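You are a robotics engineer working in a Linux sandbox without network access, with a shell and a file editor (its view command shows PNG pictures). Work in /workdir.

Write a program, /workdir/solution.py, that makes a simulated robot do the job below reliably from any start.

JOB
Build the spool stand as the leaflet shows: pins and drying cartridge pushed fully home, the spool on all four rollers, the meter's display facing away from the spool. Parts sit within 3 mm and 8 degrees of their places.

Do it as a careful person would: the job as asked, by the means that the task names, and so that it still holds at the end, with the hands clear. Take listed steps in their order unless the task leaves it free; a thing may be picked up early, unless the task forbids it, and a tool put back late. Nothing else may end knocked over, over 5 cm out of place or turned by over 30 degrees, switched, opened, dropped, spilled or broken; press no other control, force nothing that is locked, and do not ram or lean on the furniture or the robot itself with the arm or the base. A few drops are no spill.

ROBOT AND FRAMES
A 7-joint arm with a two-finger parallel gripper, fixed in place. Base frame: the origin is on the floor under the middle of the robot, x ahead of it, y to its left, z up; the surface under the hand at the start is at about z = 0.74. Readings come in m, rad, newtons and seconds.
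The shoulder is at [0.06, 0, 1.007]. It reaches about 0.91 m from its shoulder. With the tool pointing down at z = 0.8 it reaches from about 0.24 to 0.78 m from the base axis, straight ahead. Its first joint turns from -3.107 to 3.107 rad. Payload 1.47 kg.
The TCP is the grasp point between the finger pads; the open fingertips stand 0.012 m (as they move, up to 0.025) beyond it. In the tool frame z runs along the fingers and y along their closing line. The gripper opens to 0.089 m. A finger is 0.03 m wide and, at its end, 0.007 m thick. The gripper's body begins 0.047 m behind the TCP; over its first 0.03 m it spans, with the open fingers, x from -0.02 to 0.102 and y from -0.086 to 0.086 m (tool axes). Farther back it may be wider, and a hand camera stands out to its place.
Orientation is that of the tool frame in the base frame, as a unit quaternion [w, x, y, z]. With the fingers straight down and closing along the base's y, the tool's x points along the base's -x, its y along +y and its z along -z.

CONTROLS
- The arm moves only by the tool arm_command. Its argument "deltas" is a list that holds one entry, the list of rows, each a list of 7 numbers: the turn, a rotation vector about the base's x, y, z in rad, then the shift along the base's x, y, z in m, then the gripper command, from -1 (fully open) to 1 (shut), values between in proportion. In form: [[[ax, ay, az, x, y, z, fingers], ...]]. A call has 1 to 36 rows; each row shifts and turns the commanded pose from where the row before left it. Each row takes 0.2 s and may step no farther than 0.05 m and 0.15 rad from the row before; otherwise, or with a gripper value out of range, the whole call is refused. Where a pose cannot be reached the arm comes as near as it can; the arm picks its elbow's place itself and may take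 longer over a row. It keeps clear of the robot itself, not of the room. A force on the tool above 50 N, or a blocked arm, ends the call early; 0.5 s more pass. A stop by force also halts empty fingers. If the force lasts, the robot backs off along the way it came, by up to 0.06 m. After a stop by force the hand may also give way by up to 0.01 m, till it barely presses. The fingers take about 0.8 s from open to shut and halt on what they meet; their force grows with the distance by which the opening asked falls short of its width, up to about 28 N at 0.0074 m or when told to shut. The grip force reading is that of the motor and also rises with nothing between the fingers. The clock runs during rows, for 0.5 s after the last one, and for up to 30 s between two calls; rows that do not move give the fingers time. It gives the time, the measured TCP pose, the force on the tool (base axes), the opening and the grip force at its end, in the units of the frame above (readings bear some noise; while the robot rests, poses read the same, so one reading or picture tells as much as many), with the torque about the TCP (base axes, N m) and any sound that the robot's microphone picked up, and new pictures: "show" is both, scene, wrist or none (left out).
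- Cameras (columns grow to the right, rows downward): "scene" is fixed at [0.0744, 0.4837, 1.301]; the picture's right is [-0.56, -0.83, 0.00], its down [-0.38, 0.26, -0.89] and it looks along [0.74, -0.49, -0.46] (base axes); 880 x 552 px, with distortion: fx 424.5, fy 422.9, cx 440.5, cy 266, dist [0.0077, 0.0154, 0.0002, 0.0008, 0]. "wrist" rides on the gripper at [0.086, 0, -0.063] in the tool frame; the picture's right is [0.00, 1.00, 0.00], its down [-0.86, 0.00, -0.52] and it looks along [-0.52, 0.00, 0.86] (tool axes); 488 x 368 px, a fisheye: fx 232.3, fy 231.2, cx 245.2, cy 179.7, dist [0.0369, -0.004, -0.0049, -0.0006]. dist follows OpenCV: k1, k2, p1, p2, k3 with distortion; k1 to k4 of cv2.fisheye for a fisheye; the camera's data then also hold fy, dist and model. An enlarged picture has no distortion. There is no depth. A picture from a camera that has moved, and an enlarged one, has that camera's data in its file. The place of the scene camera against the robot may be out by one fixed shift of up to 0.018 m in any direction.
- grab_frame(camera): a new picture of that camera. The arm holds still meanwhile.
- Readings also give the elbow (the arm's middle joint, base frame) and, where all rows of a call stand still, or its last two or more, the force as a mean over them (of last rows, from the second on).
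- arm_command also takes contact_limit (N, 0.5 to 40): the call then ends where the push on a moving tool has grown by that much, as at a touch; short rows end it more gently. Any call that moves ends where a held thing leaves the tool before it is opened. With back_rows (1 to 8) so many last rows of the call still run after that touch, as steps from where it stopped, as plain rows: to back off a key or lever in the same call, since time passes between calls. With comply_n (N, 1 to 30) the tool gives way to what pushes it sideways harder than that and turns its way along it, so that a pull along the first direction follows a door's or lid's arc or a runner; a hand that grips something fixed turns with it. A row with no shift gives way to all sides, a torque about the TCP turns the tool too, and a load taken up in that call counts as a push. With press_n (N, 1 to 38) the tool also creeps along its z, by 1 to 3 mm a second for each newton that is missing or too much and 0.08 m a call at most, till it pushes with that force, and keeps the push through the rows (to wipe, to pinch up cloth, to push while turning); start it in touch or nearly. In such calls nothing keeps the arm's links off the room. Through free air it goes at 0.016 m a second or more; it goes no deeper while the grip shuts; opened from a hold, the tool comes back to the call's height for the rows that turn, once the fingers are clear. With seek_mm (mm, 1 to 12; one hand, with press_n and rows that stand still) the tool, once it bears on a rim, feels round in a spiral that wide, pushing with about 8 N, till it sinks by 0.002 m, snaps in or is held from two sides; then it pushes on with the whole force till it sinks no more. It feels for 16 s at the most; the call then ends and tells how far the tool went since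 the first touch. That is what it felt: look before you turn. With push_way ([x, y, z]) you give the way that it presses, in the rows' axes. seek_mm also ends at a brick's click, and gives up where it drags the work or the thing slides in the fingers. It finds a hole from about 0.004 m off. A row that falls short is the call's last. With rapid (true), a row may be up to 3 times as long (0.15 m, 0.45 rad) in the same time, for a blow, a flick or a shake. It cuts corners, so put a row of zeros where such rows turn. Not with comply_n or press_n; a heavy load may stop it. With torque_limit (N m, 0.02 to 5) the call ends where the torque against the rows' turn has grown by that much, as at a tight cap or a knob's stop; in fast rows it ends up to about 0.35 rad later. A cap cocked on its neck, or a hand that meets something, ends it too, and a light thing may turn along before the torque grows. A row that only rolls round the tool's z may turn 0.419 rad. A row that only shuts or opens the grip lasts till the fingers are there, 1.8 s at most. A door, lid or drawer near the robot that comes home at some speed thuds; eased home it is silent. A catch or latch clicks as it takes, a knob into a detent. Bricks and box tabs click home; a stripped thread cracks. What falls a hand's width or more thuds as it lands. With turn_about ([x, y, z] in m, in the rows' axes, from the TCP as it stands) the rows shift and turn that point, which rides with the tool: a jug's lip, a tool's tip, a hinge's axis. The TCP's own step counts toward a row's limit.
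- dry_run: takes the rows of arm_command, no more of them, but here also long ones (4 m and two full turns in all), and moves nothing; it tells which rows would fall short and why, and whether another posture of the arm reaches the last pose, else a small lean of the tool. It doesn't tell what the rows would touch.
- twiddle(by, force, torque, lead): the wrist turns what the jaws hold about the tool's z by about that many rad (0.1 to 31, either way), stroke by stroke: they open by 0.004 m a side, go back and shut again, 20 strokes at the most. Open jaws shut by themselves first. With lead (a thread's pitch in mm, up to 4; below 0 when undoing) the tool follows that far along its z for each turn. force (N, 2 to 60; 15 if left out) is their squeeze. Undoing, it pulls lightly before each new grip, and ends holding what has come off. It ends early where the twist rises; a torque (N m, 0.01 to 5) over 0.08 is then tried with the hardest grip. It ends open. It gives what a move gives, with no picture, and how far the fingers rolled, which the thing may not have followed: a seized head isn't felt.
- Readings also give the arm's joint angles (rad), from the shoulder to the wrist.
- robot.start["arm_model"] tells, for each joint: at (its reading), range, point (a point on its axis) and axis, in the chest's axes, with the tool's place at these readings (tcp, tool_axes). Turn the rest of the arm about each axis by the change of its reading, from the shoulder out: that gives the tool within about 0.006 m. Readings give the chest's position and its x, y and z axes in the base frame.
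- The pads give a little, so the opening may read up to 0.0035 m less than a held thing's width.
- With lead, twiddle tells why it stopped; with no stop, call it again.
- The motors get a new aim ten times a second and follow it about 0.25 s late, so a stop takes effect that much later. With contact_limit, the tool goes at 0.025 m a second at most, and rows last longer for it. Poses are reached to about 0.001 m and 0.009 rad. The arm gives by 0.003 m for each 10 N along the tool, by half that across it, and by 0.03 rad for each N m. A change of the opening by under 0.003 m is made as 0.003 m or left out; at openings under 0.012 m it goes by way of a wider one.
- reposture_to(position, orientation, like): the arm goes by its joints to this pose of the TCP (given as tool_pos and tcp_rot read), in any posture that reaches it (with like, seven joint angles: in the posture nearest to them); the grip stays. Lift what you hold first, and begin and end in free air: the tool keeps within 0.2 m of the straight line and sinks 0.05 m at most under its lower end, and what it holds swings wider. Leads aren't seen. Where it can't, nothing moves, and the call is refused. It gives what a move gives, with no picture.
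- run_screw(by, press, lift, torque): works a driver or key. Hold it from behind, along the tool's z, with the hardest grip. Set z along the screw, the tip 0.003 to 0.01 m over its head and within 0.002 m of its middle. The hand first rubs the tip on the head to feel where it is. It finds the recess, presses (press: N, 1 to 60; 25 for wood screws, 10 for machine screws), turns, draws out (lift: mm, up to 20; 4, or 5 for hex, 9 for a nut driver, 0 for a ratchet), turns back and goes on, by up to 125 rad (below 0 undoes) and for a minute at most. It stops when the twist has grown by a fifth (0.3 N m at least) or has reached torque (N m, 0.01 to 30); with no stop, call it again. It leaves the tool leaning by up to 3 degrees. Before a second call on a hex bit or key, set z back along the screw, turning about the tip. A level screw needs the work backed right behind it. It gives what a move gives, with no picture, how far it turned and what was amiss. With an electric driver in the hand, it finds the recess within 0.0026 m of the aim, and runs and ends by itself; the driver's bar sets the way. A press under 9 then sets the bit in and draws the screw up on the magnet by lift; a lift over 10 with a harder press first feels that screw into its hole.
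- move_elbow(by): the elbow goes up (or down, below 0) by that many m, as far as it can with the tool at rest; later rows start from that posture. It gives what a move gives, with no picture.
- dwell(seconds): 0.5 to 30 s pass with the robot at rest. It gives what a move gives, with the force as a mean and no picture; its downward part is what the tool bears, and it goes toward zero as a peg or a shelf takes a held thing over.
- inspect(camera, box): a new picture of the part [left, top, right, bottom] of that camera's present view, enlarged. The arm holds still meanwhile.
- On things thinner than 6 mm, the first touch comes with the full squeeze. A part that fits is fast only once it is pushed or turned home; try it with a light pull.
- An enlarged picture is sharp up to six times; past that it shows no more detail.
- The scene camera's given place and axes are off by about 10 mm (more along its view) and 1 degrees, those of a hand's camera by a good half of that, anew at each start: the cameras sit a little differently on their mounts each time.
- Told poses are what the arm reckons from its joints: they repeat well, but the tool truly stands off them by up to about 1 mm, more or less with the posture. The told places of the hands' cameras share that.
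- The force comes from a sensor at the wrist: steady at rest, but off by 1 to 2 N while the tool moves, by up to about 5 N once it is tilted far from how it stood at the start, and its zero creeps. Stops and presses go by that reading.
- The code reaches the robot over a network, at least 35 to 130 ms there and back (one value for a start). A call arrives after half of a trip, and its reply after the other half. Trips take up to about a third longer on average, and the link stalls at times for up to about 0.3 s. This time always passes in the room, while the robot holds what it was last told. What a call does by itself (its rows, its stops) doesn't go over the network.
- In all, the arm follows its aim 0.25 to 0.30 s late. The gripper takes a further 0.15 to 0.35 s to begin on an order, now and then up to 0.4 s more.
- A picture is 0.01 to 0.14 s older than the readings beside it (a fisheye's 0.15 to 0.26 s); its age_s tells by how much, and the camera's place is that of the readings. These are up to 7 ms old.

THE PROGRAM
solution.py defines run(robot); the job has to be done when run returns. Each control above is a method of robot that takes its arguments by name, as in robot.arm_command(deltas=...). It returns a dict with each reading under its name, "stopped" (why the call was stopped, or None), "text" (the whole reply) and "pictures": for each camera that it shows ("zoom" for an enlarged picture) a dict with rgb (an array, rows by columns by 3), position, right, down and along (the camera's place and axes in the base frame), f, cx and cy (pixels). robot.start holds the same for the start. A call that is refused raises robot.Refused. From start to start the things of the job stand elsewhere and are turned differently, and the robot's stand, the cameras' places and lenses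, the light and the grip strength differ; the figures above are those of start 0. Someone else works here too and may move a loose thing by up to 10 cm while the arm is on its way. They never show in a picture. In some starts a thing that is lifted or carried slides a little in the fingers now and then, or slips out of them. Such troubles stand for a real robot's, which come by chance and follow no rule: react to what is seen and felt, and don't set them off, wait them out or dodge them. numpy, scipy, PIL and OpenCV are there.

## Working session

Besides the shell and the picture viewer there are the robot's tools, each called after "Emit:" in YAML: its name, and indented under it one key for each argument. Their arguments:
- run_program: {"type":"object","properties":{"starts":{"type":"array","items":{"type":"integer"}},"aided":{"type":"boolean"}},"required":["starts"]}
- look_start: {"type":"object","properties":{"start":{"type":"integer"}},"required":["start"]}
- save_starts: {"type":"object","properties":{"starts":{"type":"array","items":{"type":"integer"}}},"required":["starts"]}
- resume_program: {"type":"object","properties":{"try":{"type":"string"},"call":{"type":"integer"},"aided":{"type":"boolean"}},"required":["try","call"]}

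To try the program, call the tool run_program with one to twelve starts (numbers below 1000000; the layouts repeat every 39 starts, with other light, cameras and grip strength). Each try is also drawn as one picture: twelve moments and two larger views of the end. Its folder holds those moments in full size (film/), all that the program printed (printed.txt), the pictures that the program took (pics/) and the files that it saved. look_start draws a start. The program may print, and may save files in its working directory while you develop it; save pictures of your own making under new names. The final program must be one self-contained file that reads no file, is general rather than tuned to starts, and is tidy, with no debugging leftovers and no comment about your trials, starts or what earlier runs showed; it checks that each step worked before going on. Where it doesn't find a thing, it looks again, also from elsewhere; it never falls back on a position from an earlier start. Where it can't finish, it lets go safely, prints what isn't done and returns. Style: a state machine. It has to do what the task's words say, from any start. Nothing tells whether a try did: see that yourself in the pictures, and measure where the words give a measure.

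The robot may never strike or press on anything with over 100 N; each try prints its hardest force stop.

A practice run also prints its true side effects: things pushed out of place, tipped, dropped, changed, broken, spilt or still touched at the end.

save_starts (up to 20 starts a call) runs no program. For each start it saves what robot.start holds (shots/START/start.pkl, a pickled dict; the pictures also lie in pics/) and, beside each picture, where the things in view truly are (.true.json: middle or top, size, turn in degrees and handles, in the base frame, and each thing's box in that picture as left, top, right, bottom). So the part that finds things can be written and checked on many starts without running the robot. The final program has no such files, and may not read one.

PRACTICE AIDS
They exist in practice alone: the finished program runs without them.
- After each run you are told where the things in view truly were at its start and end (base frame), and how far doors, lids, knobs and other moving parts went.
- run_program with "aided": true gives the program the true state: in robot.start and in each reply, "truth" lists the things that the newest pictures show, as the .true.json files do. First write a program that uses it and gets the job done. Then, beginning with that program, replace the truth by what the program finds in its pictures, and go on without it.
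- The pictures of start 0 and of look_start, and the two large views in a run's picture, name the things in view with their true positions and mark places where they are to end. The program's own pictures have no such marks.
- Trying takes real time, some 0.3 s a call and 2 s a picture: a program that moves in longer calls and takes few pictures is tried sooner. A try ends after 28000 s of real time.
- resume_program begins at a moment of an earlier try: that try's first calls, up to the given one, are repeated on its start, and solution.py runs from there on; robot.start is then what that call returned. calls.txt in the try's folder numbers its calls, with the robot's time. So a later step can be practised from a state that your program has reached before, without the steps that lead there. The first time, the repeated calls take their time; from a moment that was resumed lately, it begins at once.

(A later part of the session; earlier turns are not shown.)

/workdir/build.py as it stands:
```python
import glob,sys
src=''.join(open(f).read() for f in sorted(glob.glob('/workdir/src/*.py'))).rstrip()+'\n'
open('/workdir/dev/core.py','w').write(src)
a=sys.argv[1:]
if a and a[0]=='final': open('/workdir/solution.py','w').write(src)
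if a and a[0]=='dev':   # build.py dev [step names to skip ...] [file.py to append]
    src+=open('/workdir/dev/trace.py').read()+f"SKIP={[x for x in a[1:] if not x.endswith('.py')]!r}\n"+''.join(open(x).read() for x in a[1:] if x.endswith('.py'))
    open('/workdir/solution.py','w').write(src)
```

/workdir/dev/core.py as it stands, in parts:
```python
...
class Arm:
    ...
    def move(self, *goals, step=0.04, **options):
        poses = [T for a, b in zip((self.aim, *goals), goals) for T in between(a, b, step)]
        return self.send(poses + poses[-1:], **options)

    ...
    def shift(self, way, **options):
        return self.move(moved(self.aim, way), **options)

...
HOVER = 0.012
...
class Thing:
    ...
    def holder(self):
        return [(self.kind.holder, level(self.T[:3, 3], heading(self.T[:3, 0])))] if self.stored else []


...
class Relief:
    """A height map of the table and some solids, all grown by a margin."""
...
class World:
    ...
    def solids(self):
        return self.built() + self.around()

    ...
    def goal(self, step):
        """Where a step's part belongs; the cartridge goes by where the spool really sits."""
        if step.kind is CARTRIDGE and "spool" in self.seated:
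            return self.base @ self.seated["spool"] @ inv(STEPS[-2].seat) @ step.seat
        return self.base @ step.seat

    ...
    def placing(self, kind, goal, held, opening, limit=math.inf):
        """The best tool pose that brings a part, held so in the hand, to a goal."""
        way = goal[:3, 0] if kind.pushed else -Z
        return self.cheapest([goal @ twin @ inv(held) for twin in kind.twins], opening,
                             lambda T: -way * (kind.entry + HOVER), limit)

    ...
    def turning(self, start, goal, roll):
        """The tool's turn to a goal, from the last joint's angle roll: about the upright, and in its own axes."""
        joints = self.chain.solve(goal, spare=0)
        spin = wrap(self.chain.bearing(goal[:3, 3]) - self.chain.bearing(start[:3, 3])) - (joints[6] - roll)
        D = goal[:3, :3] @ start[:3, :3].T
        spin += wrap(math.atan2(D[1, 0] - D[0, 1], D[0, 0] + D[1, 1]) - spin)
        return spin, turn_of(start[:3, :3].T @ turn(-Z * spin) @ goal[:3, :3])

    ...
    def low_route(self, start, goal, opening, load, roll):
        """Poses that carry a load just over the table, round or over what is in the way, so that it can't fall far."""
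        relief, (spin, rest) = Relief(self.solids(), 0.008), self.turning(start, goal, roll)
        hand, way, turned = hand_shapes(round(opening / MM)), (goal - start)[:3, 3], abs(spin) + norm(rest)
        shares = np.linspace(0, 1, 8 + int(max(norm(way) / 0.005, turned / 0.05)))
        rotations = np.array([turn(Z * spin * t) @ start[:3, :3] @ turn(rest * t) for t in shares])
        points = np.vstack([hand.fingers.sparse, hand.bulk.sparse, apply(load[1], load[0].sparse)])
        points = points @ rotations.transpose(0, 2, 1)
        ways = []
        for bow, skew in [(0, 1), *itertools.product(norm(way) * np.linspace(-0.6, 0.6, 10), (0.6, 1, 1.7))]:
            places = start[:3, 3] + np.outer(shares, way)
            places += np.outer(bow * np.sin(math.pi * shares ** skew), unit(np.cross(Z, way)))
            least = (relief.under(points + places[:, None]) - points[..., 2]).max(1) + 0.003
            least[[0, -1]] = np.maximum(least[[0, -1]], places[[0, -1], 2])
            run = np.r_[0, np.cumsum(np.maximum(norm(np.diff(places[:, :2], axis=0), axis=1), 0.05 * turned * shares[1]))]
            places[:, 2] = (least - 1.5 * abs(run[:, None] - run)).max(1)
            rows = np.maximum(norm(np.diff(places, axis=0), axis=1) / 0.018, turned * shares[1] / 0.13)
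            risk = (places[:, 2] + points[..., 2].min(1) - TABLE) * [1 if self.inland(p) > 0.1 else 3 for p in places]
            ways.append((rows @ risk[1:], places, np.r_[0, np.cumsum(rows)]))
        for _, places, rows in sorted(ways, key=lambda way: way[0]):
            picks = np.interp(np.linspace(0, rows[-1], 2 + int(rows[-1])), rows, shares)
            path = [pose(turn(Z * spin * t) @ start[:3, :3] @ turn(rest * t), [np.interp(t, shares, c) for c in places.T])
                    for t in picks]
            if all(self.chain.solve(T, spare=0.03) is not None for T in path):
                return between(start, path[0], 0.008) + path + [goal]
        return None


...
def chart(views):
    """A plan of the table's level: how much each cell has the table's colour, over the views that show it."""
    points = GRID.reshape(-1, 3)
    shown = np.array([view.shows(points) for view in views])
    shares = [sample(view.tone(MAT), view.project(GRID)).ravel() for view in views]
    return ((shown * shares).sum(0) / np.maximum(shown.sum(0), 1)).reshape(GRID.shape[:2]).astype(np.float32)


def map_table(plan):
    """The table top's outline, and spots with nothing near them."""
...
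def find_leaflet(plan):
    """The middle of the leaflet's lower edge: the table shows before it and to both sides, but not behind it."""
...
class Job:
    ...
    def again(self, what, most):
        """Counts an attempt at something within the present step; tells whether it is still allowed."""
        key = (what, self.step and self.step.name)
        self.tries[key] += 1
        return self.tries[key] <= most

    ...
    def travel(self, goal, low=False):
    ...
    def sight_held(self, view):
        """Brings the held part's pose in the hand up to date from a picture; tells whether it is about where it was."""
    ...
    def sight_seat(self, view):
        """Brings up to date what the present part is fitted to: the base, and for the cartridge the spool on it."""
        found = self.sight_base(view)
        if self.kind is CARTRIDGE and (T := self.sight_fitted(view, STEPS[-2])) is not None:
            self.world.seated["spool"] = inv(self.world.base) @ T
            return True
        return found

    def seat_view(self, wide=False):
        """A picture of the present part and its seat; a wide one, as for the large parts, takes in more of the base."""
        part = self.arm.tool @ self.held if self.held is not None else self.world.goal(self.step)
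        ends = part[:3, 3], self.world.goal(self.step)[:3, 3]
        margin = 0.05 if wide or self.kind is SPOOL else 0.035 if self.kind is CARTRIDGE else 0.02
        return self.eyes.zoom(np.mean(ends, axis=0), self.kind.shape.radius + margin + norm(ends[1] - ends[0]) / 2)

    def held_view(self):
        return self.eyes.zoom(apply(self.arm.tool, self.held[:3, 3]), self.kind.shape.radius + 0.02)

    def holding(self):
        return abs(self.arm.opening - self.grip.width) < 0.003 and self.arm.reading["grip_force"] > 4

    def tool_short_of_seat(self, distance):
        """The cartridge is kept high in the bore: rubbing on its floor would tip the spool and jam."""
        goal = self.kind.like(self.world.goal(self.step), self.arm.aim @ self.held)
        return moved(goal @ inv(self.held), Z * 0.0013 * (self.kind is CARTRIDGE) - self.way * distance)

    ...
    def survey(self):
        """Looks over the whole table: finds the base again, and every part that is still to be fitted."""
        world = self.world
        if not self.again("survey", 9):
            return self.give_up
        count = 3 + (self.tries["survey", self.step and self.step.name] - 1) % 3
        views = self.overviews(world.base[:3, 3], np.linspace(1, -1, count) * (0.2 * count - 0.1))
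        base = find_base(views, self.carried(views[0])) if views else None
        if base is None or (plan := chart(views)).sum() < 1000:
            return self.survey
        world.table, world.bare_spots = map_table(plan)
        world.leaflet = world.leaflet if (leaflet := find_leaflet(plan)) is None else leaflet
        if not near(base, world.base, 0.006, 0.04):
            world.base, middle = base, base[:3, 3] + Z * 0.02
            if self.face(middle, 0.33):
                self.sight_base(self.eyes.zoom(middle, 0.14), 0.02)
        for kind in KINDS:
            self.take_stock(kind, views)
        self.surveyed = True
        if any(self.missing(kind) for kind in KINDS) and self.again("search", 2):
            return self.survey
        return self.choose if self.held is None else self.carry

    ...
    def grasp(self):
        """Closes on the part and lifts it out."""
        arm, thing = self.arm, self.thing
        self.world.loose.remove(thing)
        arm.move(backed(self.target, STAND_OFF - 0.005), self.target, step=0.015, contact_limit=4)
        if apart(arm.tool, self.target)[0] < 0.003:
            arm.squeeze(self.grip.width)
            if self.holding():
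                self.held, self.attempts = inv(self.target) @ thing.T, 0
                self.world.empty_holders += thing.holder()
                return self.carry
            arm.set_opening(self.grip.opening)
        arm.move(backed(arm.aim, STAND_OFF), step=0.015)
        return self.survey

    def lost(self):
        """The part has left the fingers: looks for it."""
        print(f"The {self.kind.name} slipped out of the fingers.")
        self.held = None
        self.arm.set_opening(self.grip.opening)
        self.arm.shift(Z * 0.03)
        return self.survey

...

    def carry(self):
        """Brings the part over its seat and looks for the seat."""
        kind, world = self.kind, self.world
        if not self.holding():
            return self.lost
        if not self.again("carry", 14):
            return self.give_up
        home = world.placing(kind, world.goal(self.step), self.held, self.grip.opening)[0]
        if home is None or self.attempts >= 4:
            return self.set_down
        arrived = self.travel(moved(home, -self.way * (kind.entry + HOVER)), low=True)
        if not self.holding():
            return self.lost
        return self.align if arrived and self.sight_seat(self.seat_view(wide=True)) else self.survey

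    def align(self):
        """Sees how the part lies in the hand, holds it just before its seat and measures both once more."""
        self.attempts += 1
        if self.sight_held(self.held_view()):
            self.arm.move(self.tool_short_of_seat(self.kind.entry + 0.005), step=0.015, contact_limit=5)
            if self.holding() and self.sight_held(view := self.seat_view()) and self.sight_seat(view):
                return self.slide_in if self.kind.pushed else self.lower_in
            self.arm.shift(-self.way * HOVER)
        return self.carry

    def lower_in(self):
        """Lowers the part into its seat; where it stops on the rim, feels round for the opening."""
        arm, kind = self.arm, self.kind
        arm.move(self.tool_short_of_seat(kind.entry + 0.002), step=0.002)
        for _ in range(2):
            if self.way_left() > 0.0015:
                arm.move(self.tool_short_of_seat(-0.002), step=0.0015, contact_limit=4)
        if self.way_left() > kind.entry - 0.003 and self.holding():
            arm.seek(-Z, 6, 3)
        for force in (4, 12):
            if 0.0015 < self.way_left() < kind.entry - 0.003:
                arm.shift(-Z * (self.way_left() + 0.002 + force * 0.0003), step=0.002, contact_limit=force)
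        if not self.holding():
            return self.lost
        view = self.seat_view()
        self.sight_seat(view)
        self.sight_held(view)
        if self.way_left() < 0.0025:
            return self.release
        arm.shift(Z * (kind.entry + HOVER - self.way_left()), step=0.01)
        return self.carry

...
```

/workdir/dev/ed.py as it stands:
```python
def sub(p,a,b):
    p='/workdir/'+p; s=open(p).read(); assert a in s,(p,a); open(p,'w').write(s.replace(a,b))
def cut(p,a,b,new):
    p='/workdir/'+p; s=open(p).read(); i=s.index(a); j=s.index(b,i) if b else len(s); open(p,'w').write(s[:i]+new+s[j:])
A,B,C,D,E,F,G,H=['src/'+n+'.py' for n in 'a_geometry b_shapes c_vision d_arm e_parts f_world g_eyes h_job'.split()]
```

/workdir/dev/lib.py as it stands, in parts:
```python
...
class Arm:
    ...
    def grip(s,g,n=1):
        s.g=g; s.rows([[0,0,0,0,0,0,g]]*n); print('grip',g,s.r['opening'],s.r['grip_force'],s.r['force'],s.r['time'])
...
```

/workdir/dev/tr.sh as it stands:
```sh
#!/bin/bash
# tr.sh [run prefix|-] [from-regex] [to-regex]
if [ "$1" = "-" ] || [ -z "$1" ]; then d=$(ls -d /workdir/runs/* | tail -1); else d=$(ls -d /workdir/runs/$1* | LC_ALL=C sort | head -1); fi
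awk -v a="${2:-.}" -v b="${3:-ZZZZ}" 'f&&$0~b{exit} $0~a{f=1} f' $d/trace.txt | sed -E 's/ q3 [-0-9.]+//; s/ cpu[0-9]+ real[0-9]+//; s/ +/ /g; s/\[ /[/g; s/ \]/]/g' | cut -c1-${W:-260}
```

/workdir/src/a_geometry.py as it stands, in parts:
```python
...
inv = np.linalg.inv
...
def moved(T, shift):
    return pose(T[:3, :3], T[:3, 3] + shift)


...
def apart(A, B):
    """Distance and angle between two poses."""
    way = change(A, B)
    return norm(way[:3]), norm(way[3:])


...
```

View /workdir/dev/a.png

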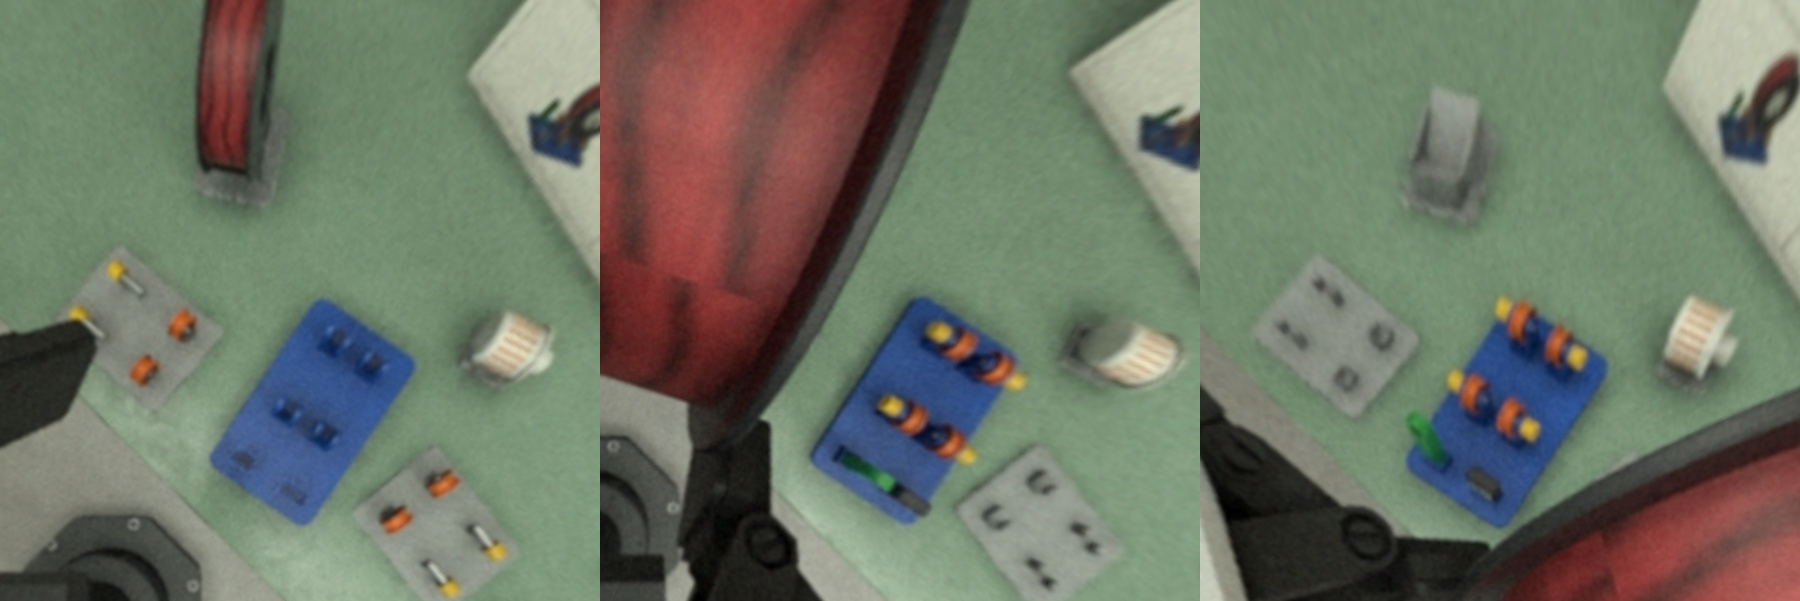

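```bash
cd /workdir; cat > dev/e1.py <<'E'
from ed import *
sub(F,"relief, (spin, rest) = Relief(self.solids(), 0.008), self.turning(start, goal, roll)",
      "relief, (spin, rest) = Relief(self.solids(), 0.005 + 0.2 * load[0].radius), self.turning(start, goal, roll)")
sub(H,'''        """Closes on the part and lifts it out."""''','''        """Closes on the part."""''')
sub(H,'''                self.world.empty_holders += thing.holder()
                return self.carry
''','''                self.world.empty_holders += thing.holder()
                return self.lift
''')
sub(H,'''    def lost(self):''','''    def lift(self):
        """Lifts the part out and sees how it has come to lie in the hand."""
        self.arm.shift(Z * 0.02, step=0.008)
        if self.holding():
            self.sight_held(self.held_view())
        return self.carry

    def lost(self):''')
cut(H,'    def carry(self):','    def lower_in(self):','''    def carry(self):
        """Brings the part over its seat, unless it is held too badly for that."""
        kind, world = self.kind, self.world
        if not self.holding():
            return self.lost
        if not self.again("carry", 14):
            return self.give_up
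        home = world.placing(kind, world.goal(self.step), self.held, self.grip.opening)[0]
        if home is None or self.attempts >= 4 or apart(self.held, inv(self.grip.T))[0] > 0.016:
            return self.set_down
        arrived = self.travel(moved(home, -self.way * (kind.entry + HOVER)), low=True)
        return self.lost if not self.holding() else self.align if arrived else self.survey

    def align(self):
        """Sees how the part lies in the hand and where its seat is; holds it just before that and looks once more."""
        self.attempts += 1
        if not self.sight_held(self.held_view()):
            return self.carry
        if not self.sight_seat(self.seat_view(wide=True)):
            return self.survey
        self.arm.move(self.tool_short_of_seat(self.kind.entry + 0.005), step=0.015, contact_limit=5)
        if self.holding() and self.sight_held(view := self.seat_view()) and self.sight_seat(view):
            return self.slide_in if self.kind.pushed else self.lower_in
        self.arm.shift(-self.way * HOVER)
        return self.carry

''')
sub(H,'''        if base is None or (plan := chart(views)).sum() < 1000:
            return self.survey
        world.table, world.bare_spots = map_table(plan)
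        world.leaflet = world.leaflet if (leaflet := find_leaflet(plan)) is None else leaflet
''','''        if base is None or (plan := chart(views)).sum() < 1000:
            return self.survey
        if self.held is None:
            world.table, world.bare_spots = map_table(plan)
            world.leaflet = world.leaflet if (leaflet := find_leaflet(plan)) is None else leaflet
''')
E
PYTHONPATH=dev python3 dev/e1.py; cat dev/mc.out; cat src/a_geometry.py | sed -n 1,112p
```

```text
roller
"""Builds the spool stand of the leaflet: rollers, pins, guide, meter, spool, cartridge."""
import copy
import functools
import itertools
import math
from collections import Counter, namedtuple

import cv2
import numpy as np
from scipy.optimize import least_squares
from scipy.spatial import ConvexHull
from scipy.spatial.transform import Rotation

MM = 1e-3
TABLE = 0.74
X, Y, Z = np.eye(3)
norm = np.linalg.norm
inv = np.linalg.inv


# ---------------------------------------------------------------- poses

def pose(rotation=None, place=(0, 0, 0)):
    T = np.eye(4)
    T[:3, 3] = place
    if rotation is not None:
        T[:3, :3] = rotation
    return T


def turn(vector):
    return cv2.Rodrigues(np.array(vector, float))[0]


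def turn_of(rotation):
    return Rotation.from_matrix(rotation).as_rotvec()


def twist(x):
    return pose(turn(x[3:]), x[:3])


def level(place, yaw=0.0):
    return pose(turn(Z * yaw), place)


def apply(T, points):
    return np.asarray(points) @ T[:3, :3].T + T[:3, 3]


def moved(T, shift):
    return pose(T[:3, :3], T[:3, 3] + shift)


def nudged(T, x):
    """T shifted by x[:3] and turned by x[3:] about its own origin, in the outer axes."""
    return pose(turn(x[3:]) @ T[:3, :3], T[:3, 3] + x[:3])


def change(A, B):
    """The nudge that takes A to B."""
    return np.r_[B[:3, 3] - A[:3, 3], turn_of(B[:3, :3] @ A[:3, :3].T)]


def unit(v):
    return v / max(norm(v), 1e-12)


def angle(a, b):
    return math.acos(np.clip(unit(a) @ unit(b), -1, 1))


def wrap(a):
    return (a + math.pi) % (2 * math.pi) - math.pi


def heading(v):
    return math.atan2(v[1], v[0])


def swing(a, b):
    """The smallest rotation that takes direction a to direction b."""
    return turn(unit(np.cross(a, b)) * angle(a, b))


def apart(A, B):
    """Distance and angle between two poses."""
    way = change(A, B)
    return norm(way[:3]), norm(way[3:])


def near(A, B, distance, turned):
    return bool((np.array(apart(A, B)) < (distance, turned)).all())


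def outward(point):
    """The level direction away from the robot at a point."""
    return unit(point * [1, 1, 0])


def between(A, B, step, spin=0.14):
    """Evenly spaced poses from just after A up to B."""
    way = change(A, B)
    count = max(1, math.ceil(norm(way[:3]) / step), math.ceil(norm(way[3:]) / spin))
    return [nudged(A, way * (k + 1) / count) for k in range(count)]


def hand_down(yaw):
    """Fingers straight down, the camera on the side that yaw points to."""
    return turn(Z * yaw) @ np.diag([1.0, -1.0, -1.0])
```

```bash
cd /workdir; python3 build.py dev; sleep 240; cat dev/mc.out; ps aux | grep mc.py | head -3
```

```text
roller
[((0, 'off', '0'), 20), ((0, 'off', '1'), 1), ((0, 'on', '0'), 7), ((0, 'on', '1'), 5), ((0, 'on', 'none'), 2), ((1, 'off', '0'), 18), ((1, 'on', '0'), 6), ((1, 'on', 'none'), 1)] mean 6.5 max 26.3 s
[('none', 18, 29, 0, [3, 1], 166), ('none', 27, 5, 0, [-3, 0], -173), ('none', 33, 34, 1, [-1, 9], 157)]
pin
agent     9547  0.0  0.0   7696  3208 ?        S    05:50   0:00 timeout 1500 python3 mc.py pin 60
```

```bash
sleep 570; cat /workdir/dev/mc.out
```

```text
roller
[((0, 'off', '0'), 20), ((0, 'off', '1'), 1), ((0, 'on', '0'), 7), ((0, 'on', '1'), 5), ((0, 'on', 'none'), 2), ((1, 'off', '0'), 18), ((1, 'on', '0'), 6), ((1, 'on', 'none'), 1)] mean 6.5 max 26.3 s
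[('none', 18, 29, 0, [3, 1], 166), ('none', 27, 5, 0, [-3, 0], -173), ('none', 33, 34, 1, [-1, 9], 157)]
pin
```

```bash
cd /workdir; cat dev/x_drop.py; cat build.py; sleep 420; cat dev/mc.out
```

```text
_choose=Job.choose
def _drop(self):
    arm,w=self.arm,self.world
    for step,p0,v,h in ((STEPS[0],(.42,.24),(0,.018,0),.011),(STEPS[4],(.5,.3),(0,.018,0),.011),(STEPS[1],(.34,-.06),(0.018,0,0),.011)):
        self.step=step; self.thing=max((t for t in w.loose if t.kind is step.kind),key=lambda t:t.T[1,3]-t.T[0,3])
        self.grip,self.target,_=w.grasping(self.thing,w.goal(step)); self.reach(); self.grasp()
        G=level((*p0,TABLE+h+self.grip.width/2),heading(v)+math.pi/2)
        if step is STEPS[1]: G=level((.3,.25,G[2,3]),math.pi/2); v=(.009,0,0)
        T=w.placing(step.kind,G,self.held,self.grip.opening)[0]; print(self.travel(T,True))
        rows=[[0,0,0,*v,arm.fingers]]*2+[[0,0,0,*v,arm.fingers-.27]]*4
        arm.reading=arm.robot.arm_command(deltas=[rows]); arm.aim=arm.tool; self.held=None; print(step.name,'left at',arm.tool[:3,3],arm.reading['stopped'])
        arm.fingers-=.27; arm.shift(Z*.06)
        for _ in range(2):
            g=arm.robot.grab_frame(camera='scene'); _IMS.append(('drop',cv2.imencode('.jpg',g['pictures']['scene']['rgb'])[1])); arm.robot.dwell(seconds=2)
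    return self.park
_drop.__name__='drop'; Job.choose=_drop
import glob,sys
src=''.join(open(f).read() for f in sorted(glob.glob('/workdir/src/*.py'))).rstrip()+'\n'
open('/workdir/dev/core.py','w').write(src)
a=sys.argv[1:]
if a and a[0]=='final': open('/workdir/solution.py','w').write(src)
if a and a[0]=='dev':   # build.py dev [step names to skip ...] [file.py to append]
    src+=open('/workdir/dev/trace.py').read()+f"SKIP={[x for x in a[1:] if not x.endswith('.py')]!r}\n"+''.join(open(x).read() for x in a[1:] if x.endswith('.py'))
    open('/workdir/solution.py','w').write(src)
roller
[((0, 'off', '0'), 20), ((0, 'off', '1'), 1), ((0, 'on', '0'), 7), ((0, 'on', '1'), 5), ((0, 'on', 'none'), 2), ((1, 'off', '0'), 18), ((1, 'on', '0'), 6), ((1, 'on', 'none'), 1)] mean 6.5 max 26.3 s
[('none', 18, 29, 0, [3, 1], 166), ('none', 27, 5, 0, [-3, 0], -173), ('none', 33, 34, 1, [-1, 9], 157)]
pin
```

```bash
pkill -f "for k in roller"; pkill -f mc.py; sleep 1; pkill -f mc.py; sleep 1; pkill -f mc.py; sleep 1; pkill -f mc.py; sleep 1; pkill -f mc.py; sleep 1; ps aux | grep mc.py | wc -l; cd /workdir; python3 build.py dev
```

```text
1
```

Emit:
run_program:
  starts: [3,13,8,28,33,22]

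```text
start 3: the program ran to its end; ended at 774 s after 400 calls; force stops 0; side effects: none; picture: runs/031_start3/film.png
truly, at the start (base frame, m): roller stand base middle [0.541, 0.028, 0.766], turned -102.0 degrees; orange roller middle [0.366, 0.205, 0.764], turned -16.0 degrees; yellow axle pin middle [0.385, 0.271, 0.764], turned 73.0 degrees; orange roller middle [0.419, 0.189, 0.764], turned -16.0 degrees; yellow axle pin middle [0.439, 0.255, 0.764], turned 73.0 degrees; orange roller middle [0.332, -0.173, 0.764], turned 14.0 degrees; yellow axle pin middle [0.349, -0.24, 0.764], turned 105.0 degrees; orange roller middle [0.386, -0.159, 0.764], turned 14.0 degrees; yellow axle pin middle [0.403, -0.226, 0.764], turned 105.0 degrees; small red spool middle [0.582, 0.257, 0.828], turned -93.0 degrees; white drying cartridge middle [0.495, -0.222, 0.776], turned 64.0 degrees; green filament guide middle [0.458, -0.374, 0.782], turned -98.0 degrees; damp meter middle [0.577, -0.451, 0.756], turned 62.0 degrees; cartridge rest middle [0.497, -0.218, 0.748], turned -116.0 degrees; roller holder middle [0.369, -0.205, 0.751], turned -75.0 degrees; guide holder middle [0.428, -0.369, 0.746], turned -98.0 degrees
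truly, at the end (base frame, m): roller stand base middle [0.542, 0.027, 0.766], turned -101.0 degrees; orange roller middle [0.61, 0.034, 0.783], turned -13.0 degrees; yellow axle pin middle [0.532, 0.057, 0.784], turned 168.0 degrees; orange roller middle [0.531, 0.05, 0.783], turned -12.0 degrees; yellow axle pin middle [0.522, 0.003, 0.784], turned -11.0 degrees; orange roller middle [0.523, 0.01, 0.783], turned -12.0 degrees; yellow axle pin middle [0.611, 0.041, 0.784], turned 169.0 degrees; small red spool middle [0.567, 0.023, 0.855], turned -12.0 degrees; white drying cartridge middle [0.564, 0.012, 0.853], turned -13.0 degrees; green filament guide middle [0.472, 0.072, 0.789], turned 78.0 degrees; damp meter middle [0.461, 0.015, 0.768], turned -101.0 degrees; roller holder middle [0.404, 0.236, 0.751], turned -106.0 degrees; spool chock middle [0.582, 0.257, 0.756], turned -91.0 degrees; roller holder middle [0.369, -0.205, 0.751], turned -75.0 degrees; cartridge rest middle [0.497, -0.218, 0.748], turned -116.0 degrees; leaflet middle [0.824, -0.013, 0.873], turned -89.0 degrees
Fitted: roller 1, 0.1 mm and 0.4 degrees off.
Fitted: roller 2, 0.4 mm and 0.2 degrees off.
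Fitted: roller 3, 0.3 mm and 0.2 degrees off.
Fitted: roller 4, 0.3 mm and 0.3 degrees off.
Fitted: pin 1, 0.1 mm and 0.1 degrees off.
Fitted: pin 2, 0.0 mm and 0.1 degrees off.
Fitted: pin 3, 0.1 mm and 0.1 degrees off.
Fitted: pin 4, 0.0 mm and 0.1 degrees off.
Fitted: guide, 1.2 mm and 0.3 degrees off.
Fitted: meter, 0.2 mm and 0.5 degrees off.
Fitted: spool, 1.2 mm and 0.4 degrees off.
Fitted: cartridge, 0.1 mm and 0.1 degrees off.
The spool stand is built.

start 13: the program ran to its end; ended at 793 s after 414 calls; force stops 0; side effects: none; picture: runs/031_start13/film.png
truly, at the start (base frame, m): roller stand base middle [0.508, 0.4, 0.766], turned -54.0 degrees; orange roller middle [0.263, 0.402, 0.764], turned 44.0 degrees; yellow axle pin middle [0.215, 0.452, 0.764], turned 134.0 degrees; orange roller middle [0.303, 0.441, 0.764], turned 44.0 degrees; yellow axle pin middle [0.256, 0.491, 0.764], turned 134.0 degrees; orange roller middle [0.453, 0.149, 0.764], turned 51.0 degrees; yellow axle pin middle [0.506, 0.105, 0.764], turned 141.0 degrees; orange roller middle [0.488, 0.192, 0.764], turned 51.0 degrees; yellow axle pin middle [0.541, 0.149, 0.764], turned 141.0 degrees; small red spool middle [0.413, 0.535, 0.828], turned -85.0 degrees; white drying cartridge middle [0.688, 0.308, 0.776], turned 124.0 degrees; green filament guide middle [0.77, 0.153, 0.782], turned -21.0 degrees; damp meter middle [0.689, 0.014, 0.756], turned 134.0 degrees; roller holder middle [0.501, 0.145, 0.751], turned -39.0 degrees; roller holder middle [0.255, 0.451, 0.751], turned -46.0 degrees
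truly, at the end (base frame, m): roller stand base middle [0.504, 0.371, 0.766], turned -53.0 degrees; orange roller middle [0.545, 0.427, 0.783], turned 36.0 degrees; yellow axle pin middle [0.541, 0.432, 0.784], turned 37.0 degrees; orange roller middle [0.569, 0.394, 0.783], turned -144.0 degrees; yellow axle pin middle [0.476, 0.384, 0.784], turned -144.0 degrees; orange roller middle [0.504, 0.346, 0.783], turned -143.0 degrees; yellow axle pin middle [0.573, 0.388, 0.784], turned -143.0 degrees; orange roller middle [0.48, 0.378, 0.783], turned -133.0 degrees; yellow axle pin middle [0.508, 0.341, 0.784], turned -143.0 degrees; small red spool middle [0.524, 0.387, 0.855], turned 31.0 degrees; white drying cartridge middle [0.53, 0.378, 0.856], turned -143.0 degrees; green filament guide middle [0.425, 0.35, 0.789], turned 126.0 degrees; damp meter middle [0.459, 0.303, 0.768], turned -53.0 degrees; roller holder middle [0.502, 0.146, 0.751], turned -39.0 degrees; cartridge rest middle [0.685, 0.311, 0.748], turned -56.0 degrees; spool chock middle [0.413, 0.535, 0.756], turned -82.0 degrees
Fitted: roller 1, 0.5 mm and 0.1 degrees off.
Fitted: roller 2, 0.2 mm and 0.3 degrees off.
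Fitted: roller 3, 0.1 mm and 0.1 degrees off.
Fitted: roller 4, 0.1 mm and 0.1 degrees off.
Fitted: pin 1, 0.1 mm and 0.2 degrees off.
Fitted: pin 2, 0.0 mm and 0.1 degrees off.
Fitted: pin 3, 0.1 mm and 0.3 degrees off.
Fitted: pin 4, 0.0 mm and 0.0 degrees off.
Fitted: guide, 0.9 mm and 1.2 degrees off.
Fitted: meter, 0.4 mm and 0.3 degrees off.
Fitted: spool, 0.7 mm and 0.3 degrees off.
Fitted: cartridge, 0.5 mm and 0.0 degrees off.
The spool stand is built.

start 8: the program ran to its end; ended at 462 s after 225 calls; force stops 0; side effects: none; picture: runs/031_start8/film.png
truly, at the start (base frame, m): roller stand base middle [0.41, 0.387, 0.766], turned -35.0 degrees; orange roller middle [0.248, 0.425, 0.764], turned 50.0 degrees; yellow axle pin middle [0.195, 0.47, 0.764], turned 140.0 degrees; orange roller middle [0.284, 0.468, 0.764], turned 50.0 degrees; yellow axle pin middle [0.231, 0.513, 0.764], turned 140.0 degrees; orange roller middle [0.488, 0.282, 0.764], turned 38.0 degrees; yellow axle pin middle [0.53, 0.227, 0.764], turned 128.0 degrees; orange roller middle [0.532, 0.316, 0.764], turned 38.0 degrees; yellow axle pin middle [0.574, 0.262, 0.764], turned 128.0 degrees; small red spool middle [0.341, 0.65, 0.828], turned -15.0 degrees; white drying cartridge middle [0.596, 0.441, 0.776], turned 153.0 degrees; green filament guide middle [0.771, 0.277, 0.782], turned -33.0 degrees; damp meter middle [0.595, 0.172, 0.756], turned 96.0 degrees; roller holder middle [0.235, 0.473, 0.751], turned -40.0 degrees
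truly, at the end (base frame, m): roller stand base middle [0.408, 0.386, 0.766], turned -33.0 degrees; orange roller middle [0.411, 0.965, 0.755], turned 88.0 degrees; yellow axle pin middle [0.195, 0.47, 0.764], turned 137.0 degrees; orange roller middle [0.383, 0.384, 0.783], turned -123.0 degrees; yellow axle pin middle [0.231, 0.513, 0.764], turned 138.0 degrees; orange roller middle [0.417, 0.362, 0.783], turned 57.0 degrees; yellow axle pin middle [0.53, 0.227, 0.764], turned 167.0 degrees; orange roller middle [0.425, 0.452, 0.783], turned -122.0 degrees; yellow axle pin middle [0.574, 0.262, 0.764], turned 179.0 degrees; small red spool middle [0.341, 0.65, 0.828], turned -15.0 degrees; white drying cartridge middle [0.596, 0.441, 0.776], turned 153.0 degrees; green filament guide middle [0.771, 0.277, 0.782], turned -33.0 degrees; damp meter middle [0.595, 0.172, 0.756], turned 96.0 degrees
Fitted: roller 1, 0.7 mm and 0.2 degrees off.
Fitted: roller 2, 0.5 mm and 0.1 degrees off.
Fitted: roller 3, 0.4 mm and 0.2 degrees off.
The roller slipped out of the fingers.
Not done: roller 4, pin 1, pin 2, pin 3, pin 4, guide, meter, spool, cartridge.

start 28: the program ran to its end; ended at 773 s after 413 calls; force stops 0; side effects: none; picture: runs/031_start28/film.png
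truly, at the start (base frame, m): roller stand base middle [0.408, 0.57, 0.766], turned -145.0 degrees; orange roller middle [0.141, 0.498, 0.764], turned 25.0 degrees; yellow axle pin middle [0.112, 0.56, 0.764], turned 115.0 degrees; orange roller middle [0.191, 0.521, 0.764], turned 25.0 degrees; yellow axle pin middle [0.162, 0.584, 0.764], turned 115.0 degrees; orange roller middle [0.302, 0.411, 0.764], turned 18.0 degrees; yellow axle pin middle [0.324, 0.346, 0.764], turned 109.0 degrees; orange roller middle [0.355, 0.429, 0.764], turned 18.0 degrees; yellow axle pin middle [0.377, 0.364, 0.764], turned 109.0 degrees; small red spool middle [0.239, 0.714, 0.828], turned -68.0 degrees; white drying cartridge middle [0.506, 0.425, 0.776], turned 113.0 degrees; green filament guide middle [0.48, 0.25, 0.782], turned -64.0 degrees; damp meter middle [0.358, 0.243, 0.756], turned 38.0 degrees; roller holder middle [0.341, 0.382, 0.751], turned -71.0 degrees; roller holder middle [0.149, 0.546, 0.751], turned -65.0 degrees; guide holder middle [0.453, 0.236, 0.746], turned -64.0 degrees
truly, at the end (base frame, m): roller stand base middle [0.411, 0.544, 0.766], turned -145.0 degrees; orange roller middle [0.432, 0.479, 0.783], turned 138.0 degrees; yellow axle pin middle [0.471, 0.507, 0.784], turned -55.0 degrees; orange roller middle [0.466, 0.503, 0.783], turned 132.0 degrees; yellow axle pin middle [0.427, 0.475, 0.784], turned -55.0 degrees; orange roller middle [0.386, 0.545, 0.783], turned 125.0 degrees; yellow axle pin middle [0.381, 0.541, 0.784], turned 125.0 degrees; small red spool middle [0.427, 0.525, 0.855], turned -55.0 degrees; white drying cartridge middle [0.418, 0.518, 0.854], turned -53.0 degrees; green filament guide middle [0.392, 0.624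, 0.789], turned -145.0 degrees; damp meter middle [0.344, 0.591, 0.768], turned -145.0 degrees; roller holder middle [0.342, 0.382, 0.751], turned -71.0 degrees; cartridge rest middle [0.504, 0.429, 0.748], turned -67.0 degrees; roller holder middle [0.15, 0.546, 0.751], turned -65.0 degrees; spool chock middle [0.239, 0.714, 0.756], turned -65.0 degrees; leaflet middle [0.527, 0.767, 0.873], turned -40.0 degrees
Fitted: roller 1, 0.5 mm and 0.4 degrees off.
Fitted: roller 2, 0.6 mm and 0.2 degrees off.
Fitted: roller 3, 0.4 mm and 0.2 degrees off.
Fitted: roller 4, 0.3 mm and 0.2 degrees off.
Fitted: pin 1, 0.0 mm and 0.2 degrees off.
Fitted: pin 2, 0.0 mm and 0.2 degrees off.
Fitted: pin 3, 0.1 mm and 0.1 degrees off.
Fitted: pin 4, 0.1 mm and 0.2 degrees off.
Fitted: guide, 0.3 mm and 0.3 degrees off.
Fitted: meter, 0.4 mm and 0.2 degrees off.
Fitted: spool, 0.8 mm and 0.5 degrees off.
Fitted: cartridge, 0.3 mm and 0.2 degrees off.
The spool stand is built.

start 33: the program ran to its end; ended at 908 s after 467 calls; force stops 0; side effects: none; picture: runs/031_start33/film.png
truly, at the start (base frame, m): roller stand base middle [0.498, 0.512, 0.766], turned -160.0 degrees; orange roller middle [0.236, 0.541, 0.764], turned 68.0 degrees; yellow axle pin middle [0.172, 0.568, 0.764], turned 158.0 degrees; orange roller middle [0.257, 0.593, 0.764], turned 68.0 degrees; yellow axle pin middle [0.193, 0.619, 0.764], turned 158.0 degrees; orange roller middle [0.539, 0.28, 0.764], turned 35.0 degrees; yellow axle pin middle [0.579, 0.223, 0.764], turned 125.0 degrees; orange roller middle [0.585, 0.312, 0.764], turned 35.0 degrees; yellow axle pin middle [0.625, 0.255, 0.764], turned 125.0 degrees; small red spool middle [0.336, 0.693, 0.828],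 turned -31.0 degrees; white drying cartridge middle [0.697, 0.405, 0.776], turned 155.0 degrees; green filament guide middle [0.693, 0.154, 0.782], turned -45.0 degrees; damp meter middle [0.411, 0.331, 0.756], turned -61.0 degrees; roller holder middle [0.585, 0.263, 0.751], turned -55.0 degrees; guide holder middle [0.672, 0.133, 0.746], turned -45.0 degrees
truly, at the end (base frame, m): roller stand base middle [0.478, 0.492, 0.766], turned -159.0 degrees; yellow axle pin middle [0.526, 0.44, 0.784], turned -69.0 degrees; orange roller middle [0.482, 0.423, 0.783], turned 54.0 degrees; yellow axle pin middle [0.447, 0.496, 0.784], turned -70.0 degrees; orange roller middle [0.454, 0.499, 0.783], turned 111.0 degrees; yellow axle pin middle [0.498, 0.515, 0.784], turned 111.0 degrees; orange roller middle [0.492, 0.513, 0.783], turned 113.0 degrees; yellow axle pin middle [0.475, 0.421, 0.784], turned 110.0 degrees; small red spool middle [0.487, 0.469, 0.855], turned -69.0 degrees; white drying cartridge middle [0.476, 0.464, 0.856], turned 111.0 degrees; green filament guide middle [0.479, 0.574, 0.789], turned 21.0 degrees; damp meter middle [0.424, 0.554, 0.768], turned -159.0 degrees; spool chock middle [0.336, 0.693, 0.756], turned -29.0 degrees; roller holder middle [0.209, 0.583, 0.751], turned -22.0 degrees; roller holder middle [0.585, 0.263, 0.751], turned -55.0 degrees; cartridge rest middle [0.693, 0.407, 0.748], turned -25.0 degrees
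Fitted: roller 1, 0.5 mm and 0.1 degrees off.
Fitted: roller 2, 0.6 mm and 0.1 degrees off.
Fitted: roller 3, 0.1 mm and 0.3 degrees off.
Fitted: roller 4, 0.4 mm and 0.1 degrees off.
Fitted: pin 1, 0.1 mm and 0.2 degrees off.
Fitted: pin 2, 0.1 mm and 0.1 degrees off.
Fitted: pin 3, 0.1 mm and 0.1 degrees off.
Fitted: pin 4, 0.1 mm and 0.1 degrees off.
Fitted: guide, 0.4 mm and 0.3 degrees off.
Fitted: meter, 0.3 mm and 0.2 degrees off.
Fitted: spool, 0.2 mm and 0.1 degrees off.
Fitted: cartridge, 0.8 mm and 0.6 degrees off.
The spool stand is built.

start 22: the program ran to its end; ended at 748 s after 391 calls; force stops 0; side effects: none; picture: runs/031_start22/film.png
truly, at the start (base frame, m): roller stand base middle [0.437, 0.509, 0.766], turned 79.0 degrees; orange roller middle [0.168, 0.514, 0.764], turned 36.0 degrees; yellow axle pin middle [0.128, 0.57, 0.764], turned 125.0 degrees; orange roller middle [0.214, 0.546, 0.764], turned 36.0 degrees; yellow axle pin middle [0.174, 0.602, 0.764], turned 125.0 degrees; orange roller middle [0.459, 0.257, 0.764], turned 43.0 degrees; yellow axle pin middle [0.506, 0.207, 0.764], turned 133.0 degrees; orange roller middle [0.5, 0.296, 0.764], turned 43.0 degrees; yellow axle pin middle [0.547, 0.245, 0.764], turned 133.0 degrees; small red spool middle [0.328, 0.729, 0.828], turned -25.0 degrees; white drying cartridge middle [0.601, 0.329, 0.776], turned 131.0 degrees; green filament guide middle [0.708, 0.304, 0.782], turned -10.0 degrees; damp meter middle [0.667, 0.301, 0.756], turned -80.0 degrees; roller holder middle [0.507, 0.247, 0.751], turned -47.0 degrees; cartridge rest middle [0.598, 0.332, 0.748], turned -49.0 degrees; roller holder middle [0.168, 0.563, 0.751], turned -55.0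 degrees
truly, at the end (base frame, m): roller stand base middle [0.435, 0.509, 0.766], turned 80.0 degrees; orange roller middle [0.367, 0.499, 0.783], turned 76.0 degrees; yellow axle pin middle [0.376, 0.547, 0.784], turned -10.0 degrees; orange roller middle [0.374, 0.541, 0.783], turned 169.0 degrees; yellow axle pin middle [0.366, 0.493, 0.784], turned 170.0 degrees; orange roller middle [0.446, 0.485, 0.783], turned -11.0 degrees; yellow axle pin middle [0.445, 0.479, 0.784], turned 170.0 degrees; small red spool middle [0.41, 0.512, 0.855], turned 169.0 degrees; white drying cartridge middle [0.412, 0.524, 0.854], turned -10.0 degrees; green filament guide middle [0.505, 0.466, 0.789], turned 80.0 degrees; damp meter middle [0.515, 0.523, 0.768], turned 80.0 degrees; roller holder middle [0.168, 0.563, 0.751], turned -55.0 degrees; roller holder middle [0.507, 0.247, 0.751], turned -47.0 degrees; spool chock middle [0.328, 0.729, 0.756], turned -23.0 degrees; cartridge rest middle [0.598, 0.332, 0.748], turned -49.0 degrees; leaflet middle [0.688, 0.648, 0.873], turned -34.0 degrees
Fitted: roller 1, 0.2 mm and 0.3 degrees off.
Fitted: roller 2, 0.5 mm and 0.3 degrees off.
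Fitted: roller 3, 0.5 mm and 0.0 degrees off.
Fitted: roller 4, 0.3 mm and 0.5 degrees off.
Fitted: pin 1, 0.1 mm and 0.2 degrees off.
Fitted: pin 2, 0.0 mm and 0.0 degrees off.
Fitted: pin 3, 0.1 mm and 0.1 degrees off.
Fitted: pin 4, 0.0 mm and 0.1 degrees off.
Fitted: guide, 0.3 mm and 1.1 degrees off.
Fitted: meter, 0.4 mm and 0.6 degrees off.
Fitted: spool, 1.5 mm and 0.5 degrees off.
Fitted: cartridge, 0.2 mm and 2.7 degrees off.
The spool stand is built.
```

```bash
cd /workdir; W=220 dev/tr.sh 031_start8 "== reach roller 4" | head -32; grep -c . runs/031_start8/trace.txt; grep "slip pic" runs/031_start8/trace.txt | head -2
```

```text
== reach roller 4 c125
 c126 t275 1 [422.7 451.6 834.6] e [-1.3 -0.4 -4.6] 0 F [-0.2, 0.3, 0.1] w41.5/0 q7 1.4 
 c127 t281 25 [246.8 424.7 835.1] e [-1.4 -0.1 -4.1] 10 F [0.0, 0.5, 0.1] w41.5/0 q7 -1.2 
 c128 t282 2 [247.7 424.8 826.6] e [-0.5 0. 0.1] 6 F [-0.3, 0.4, 0.4] w41.5/0 q7 -1.2 
 #65 refit roller [247.9 424.4 763.3] [-0. 0. 140.1] d [-0.3 -0.4 -0.3 -0.2 -0.2 -2.] m1.71 s0.93 c1.00 seen0.91 = 1.43
== grasp roller 4 c129
 c130 t285 6 [248. 424.2 776.] e [0.1 -0.2 -0.3] 5 F [-0.2, 0.3, 0.2] w41.5/0 q7 -1.2 
 c131 t286 1 [248. 424.2 776.] e [0.1 -0.2 -0.3] 5 F [-0.1, 0.2, 0.2] w29.5/18 q7 -1.2 
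== lift roller 4 c131 held [0. 0. 12.9] [180. -0. 0.]
 c132 t288 4 [248.1 424.4 796.4] e [0.2 0. 0.1] 5 F [-0.3, 0.4, -0.1] w29.5/18 q7 -1.2 
 #66 sight_held roller [247.8 424.1 783.8] [0.1 0.1 140.1] d [-0.3 -0.3 0.4 -0.2 -0.2 2.1] m1.30 s0.93 c0.79 seen0.90 = 1.32
== carry roller 4 c133 held [0. -0.4 12.6] [180. -0. -0.1]
 c134 t291 27 [352.6 485.4 784.8] e [0.1 -0.1 0.3] 3 F [-0.3, 0.1, 0.2] w26.0/0 q7 0.1 STOP stopped in row 15: the held thing left the tool; the commanded pose is now the measured one
 slip pic 67 None
 slip pic 68 None
 slip pic 69 None
 slip pic 70 None
== lost roller 4 c138 held [0. -0.4 12.6] [180. -0. -0.1]
 c139 t293 1 [352.3 485.6 784.9] e [-0.2 0.1 0.4] 4 F [-0.3, 0.3, 0.3] w42.0/0 q7 0.1 
 c140 t294 2 [352.6 485.6 814.6] e [0.1 0.1 0.1] 4 F [-0.2, 0.4, 0.3] w42.0/0 q7 0.1 
== survey roller 4 c140
 c141 t298 17 [140.1 428.1 1095.6] e [0.3 -0.2 0.4] 3 F [-0.2, -0.6, 0.5] w42.0/0 q7 0.2 
 c143 t300 9 [328. 309.1 1095.3] e [0. 0.2 0.1] 8 F [-0.6, -0.7, 0.3] w42.0/0 q7 0.2 
 c145 t303 9 [436.2 113.3 1095.8] e [0.2 -0.5 0.6] 3 F [-0.5, -0.2, 0.5] w42.0/0 q7 0.3 
 #71 find_base base [409.5 388. 740.6] [0. -0. -32.] d [12.4 0.3 0.6 0.1 -0.4 -34.4] m1.32 s0.73 c0.93 seen1.00 = 1.20
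 leaflet [680. 550. 740.] [0. 0. -56.]
== survey roller 4 c146
 c147 t310 17 [52. 447.9 1095.3] e [0.1 0.3 0.1] 5 F [-0.2, -0.6, 0.0] w42.0/0 q7 0.1 
 c149 t312 8 [247.8 376.5 1095.2] e [0.1 0.1 -0.] 5 F [-0.5, -0.5, 0.3] w42.0/0 q7 0.2 
 c151 t315 8 [390.8 224.2 1095.4] e [0.2 -0.5 0.2] 7 F [-0.8, -0.5, 0.3] w42.0/0 q7 0.2 
 c153 t317 8 [449.8 24.3 1095.3] e [-0.1 -0.6 0.1] 4 F [-0.7, -0.2, 0.5] w42.0/0 q7 0.3 
 #75 find_base base [410. 388.4 740.6] [-0. -0. -32.7] d [16.7 0.4 0.6 -0.3 -0.1 57.] m1.05 s0.74 c0.87 seen1.00 = 1.17
303
   slip pic 67 None
   slip pic 68 None
```

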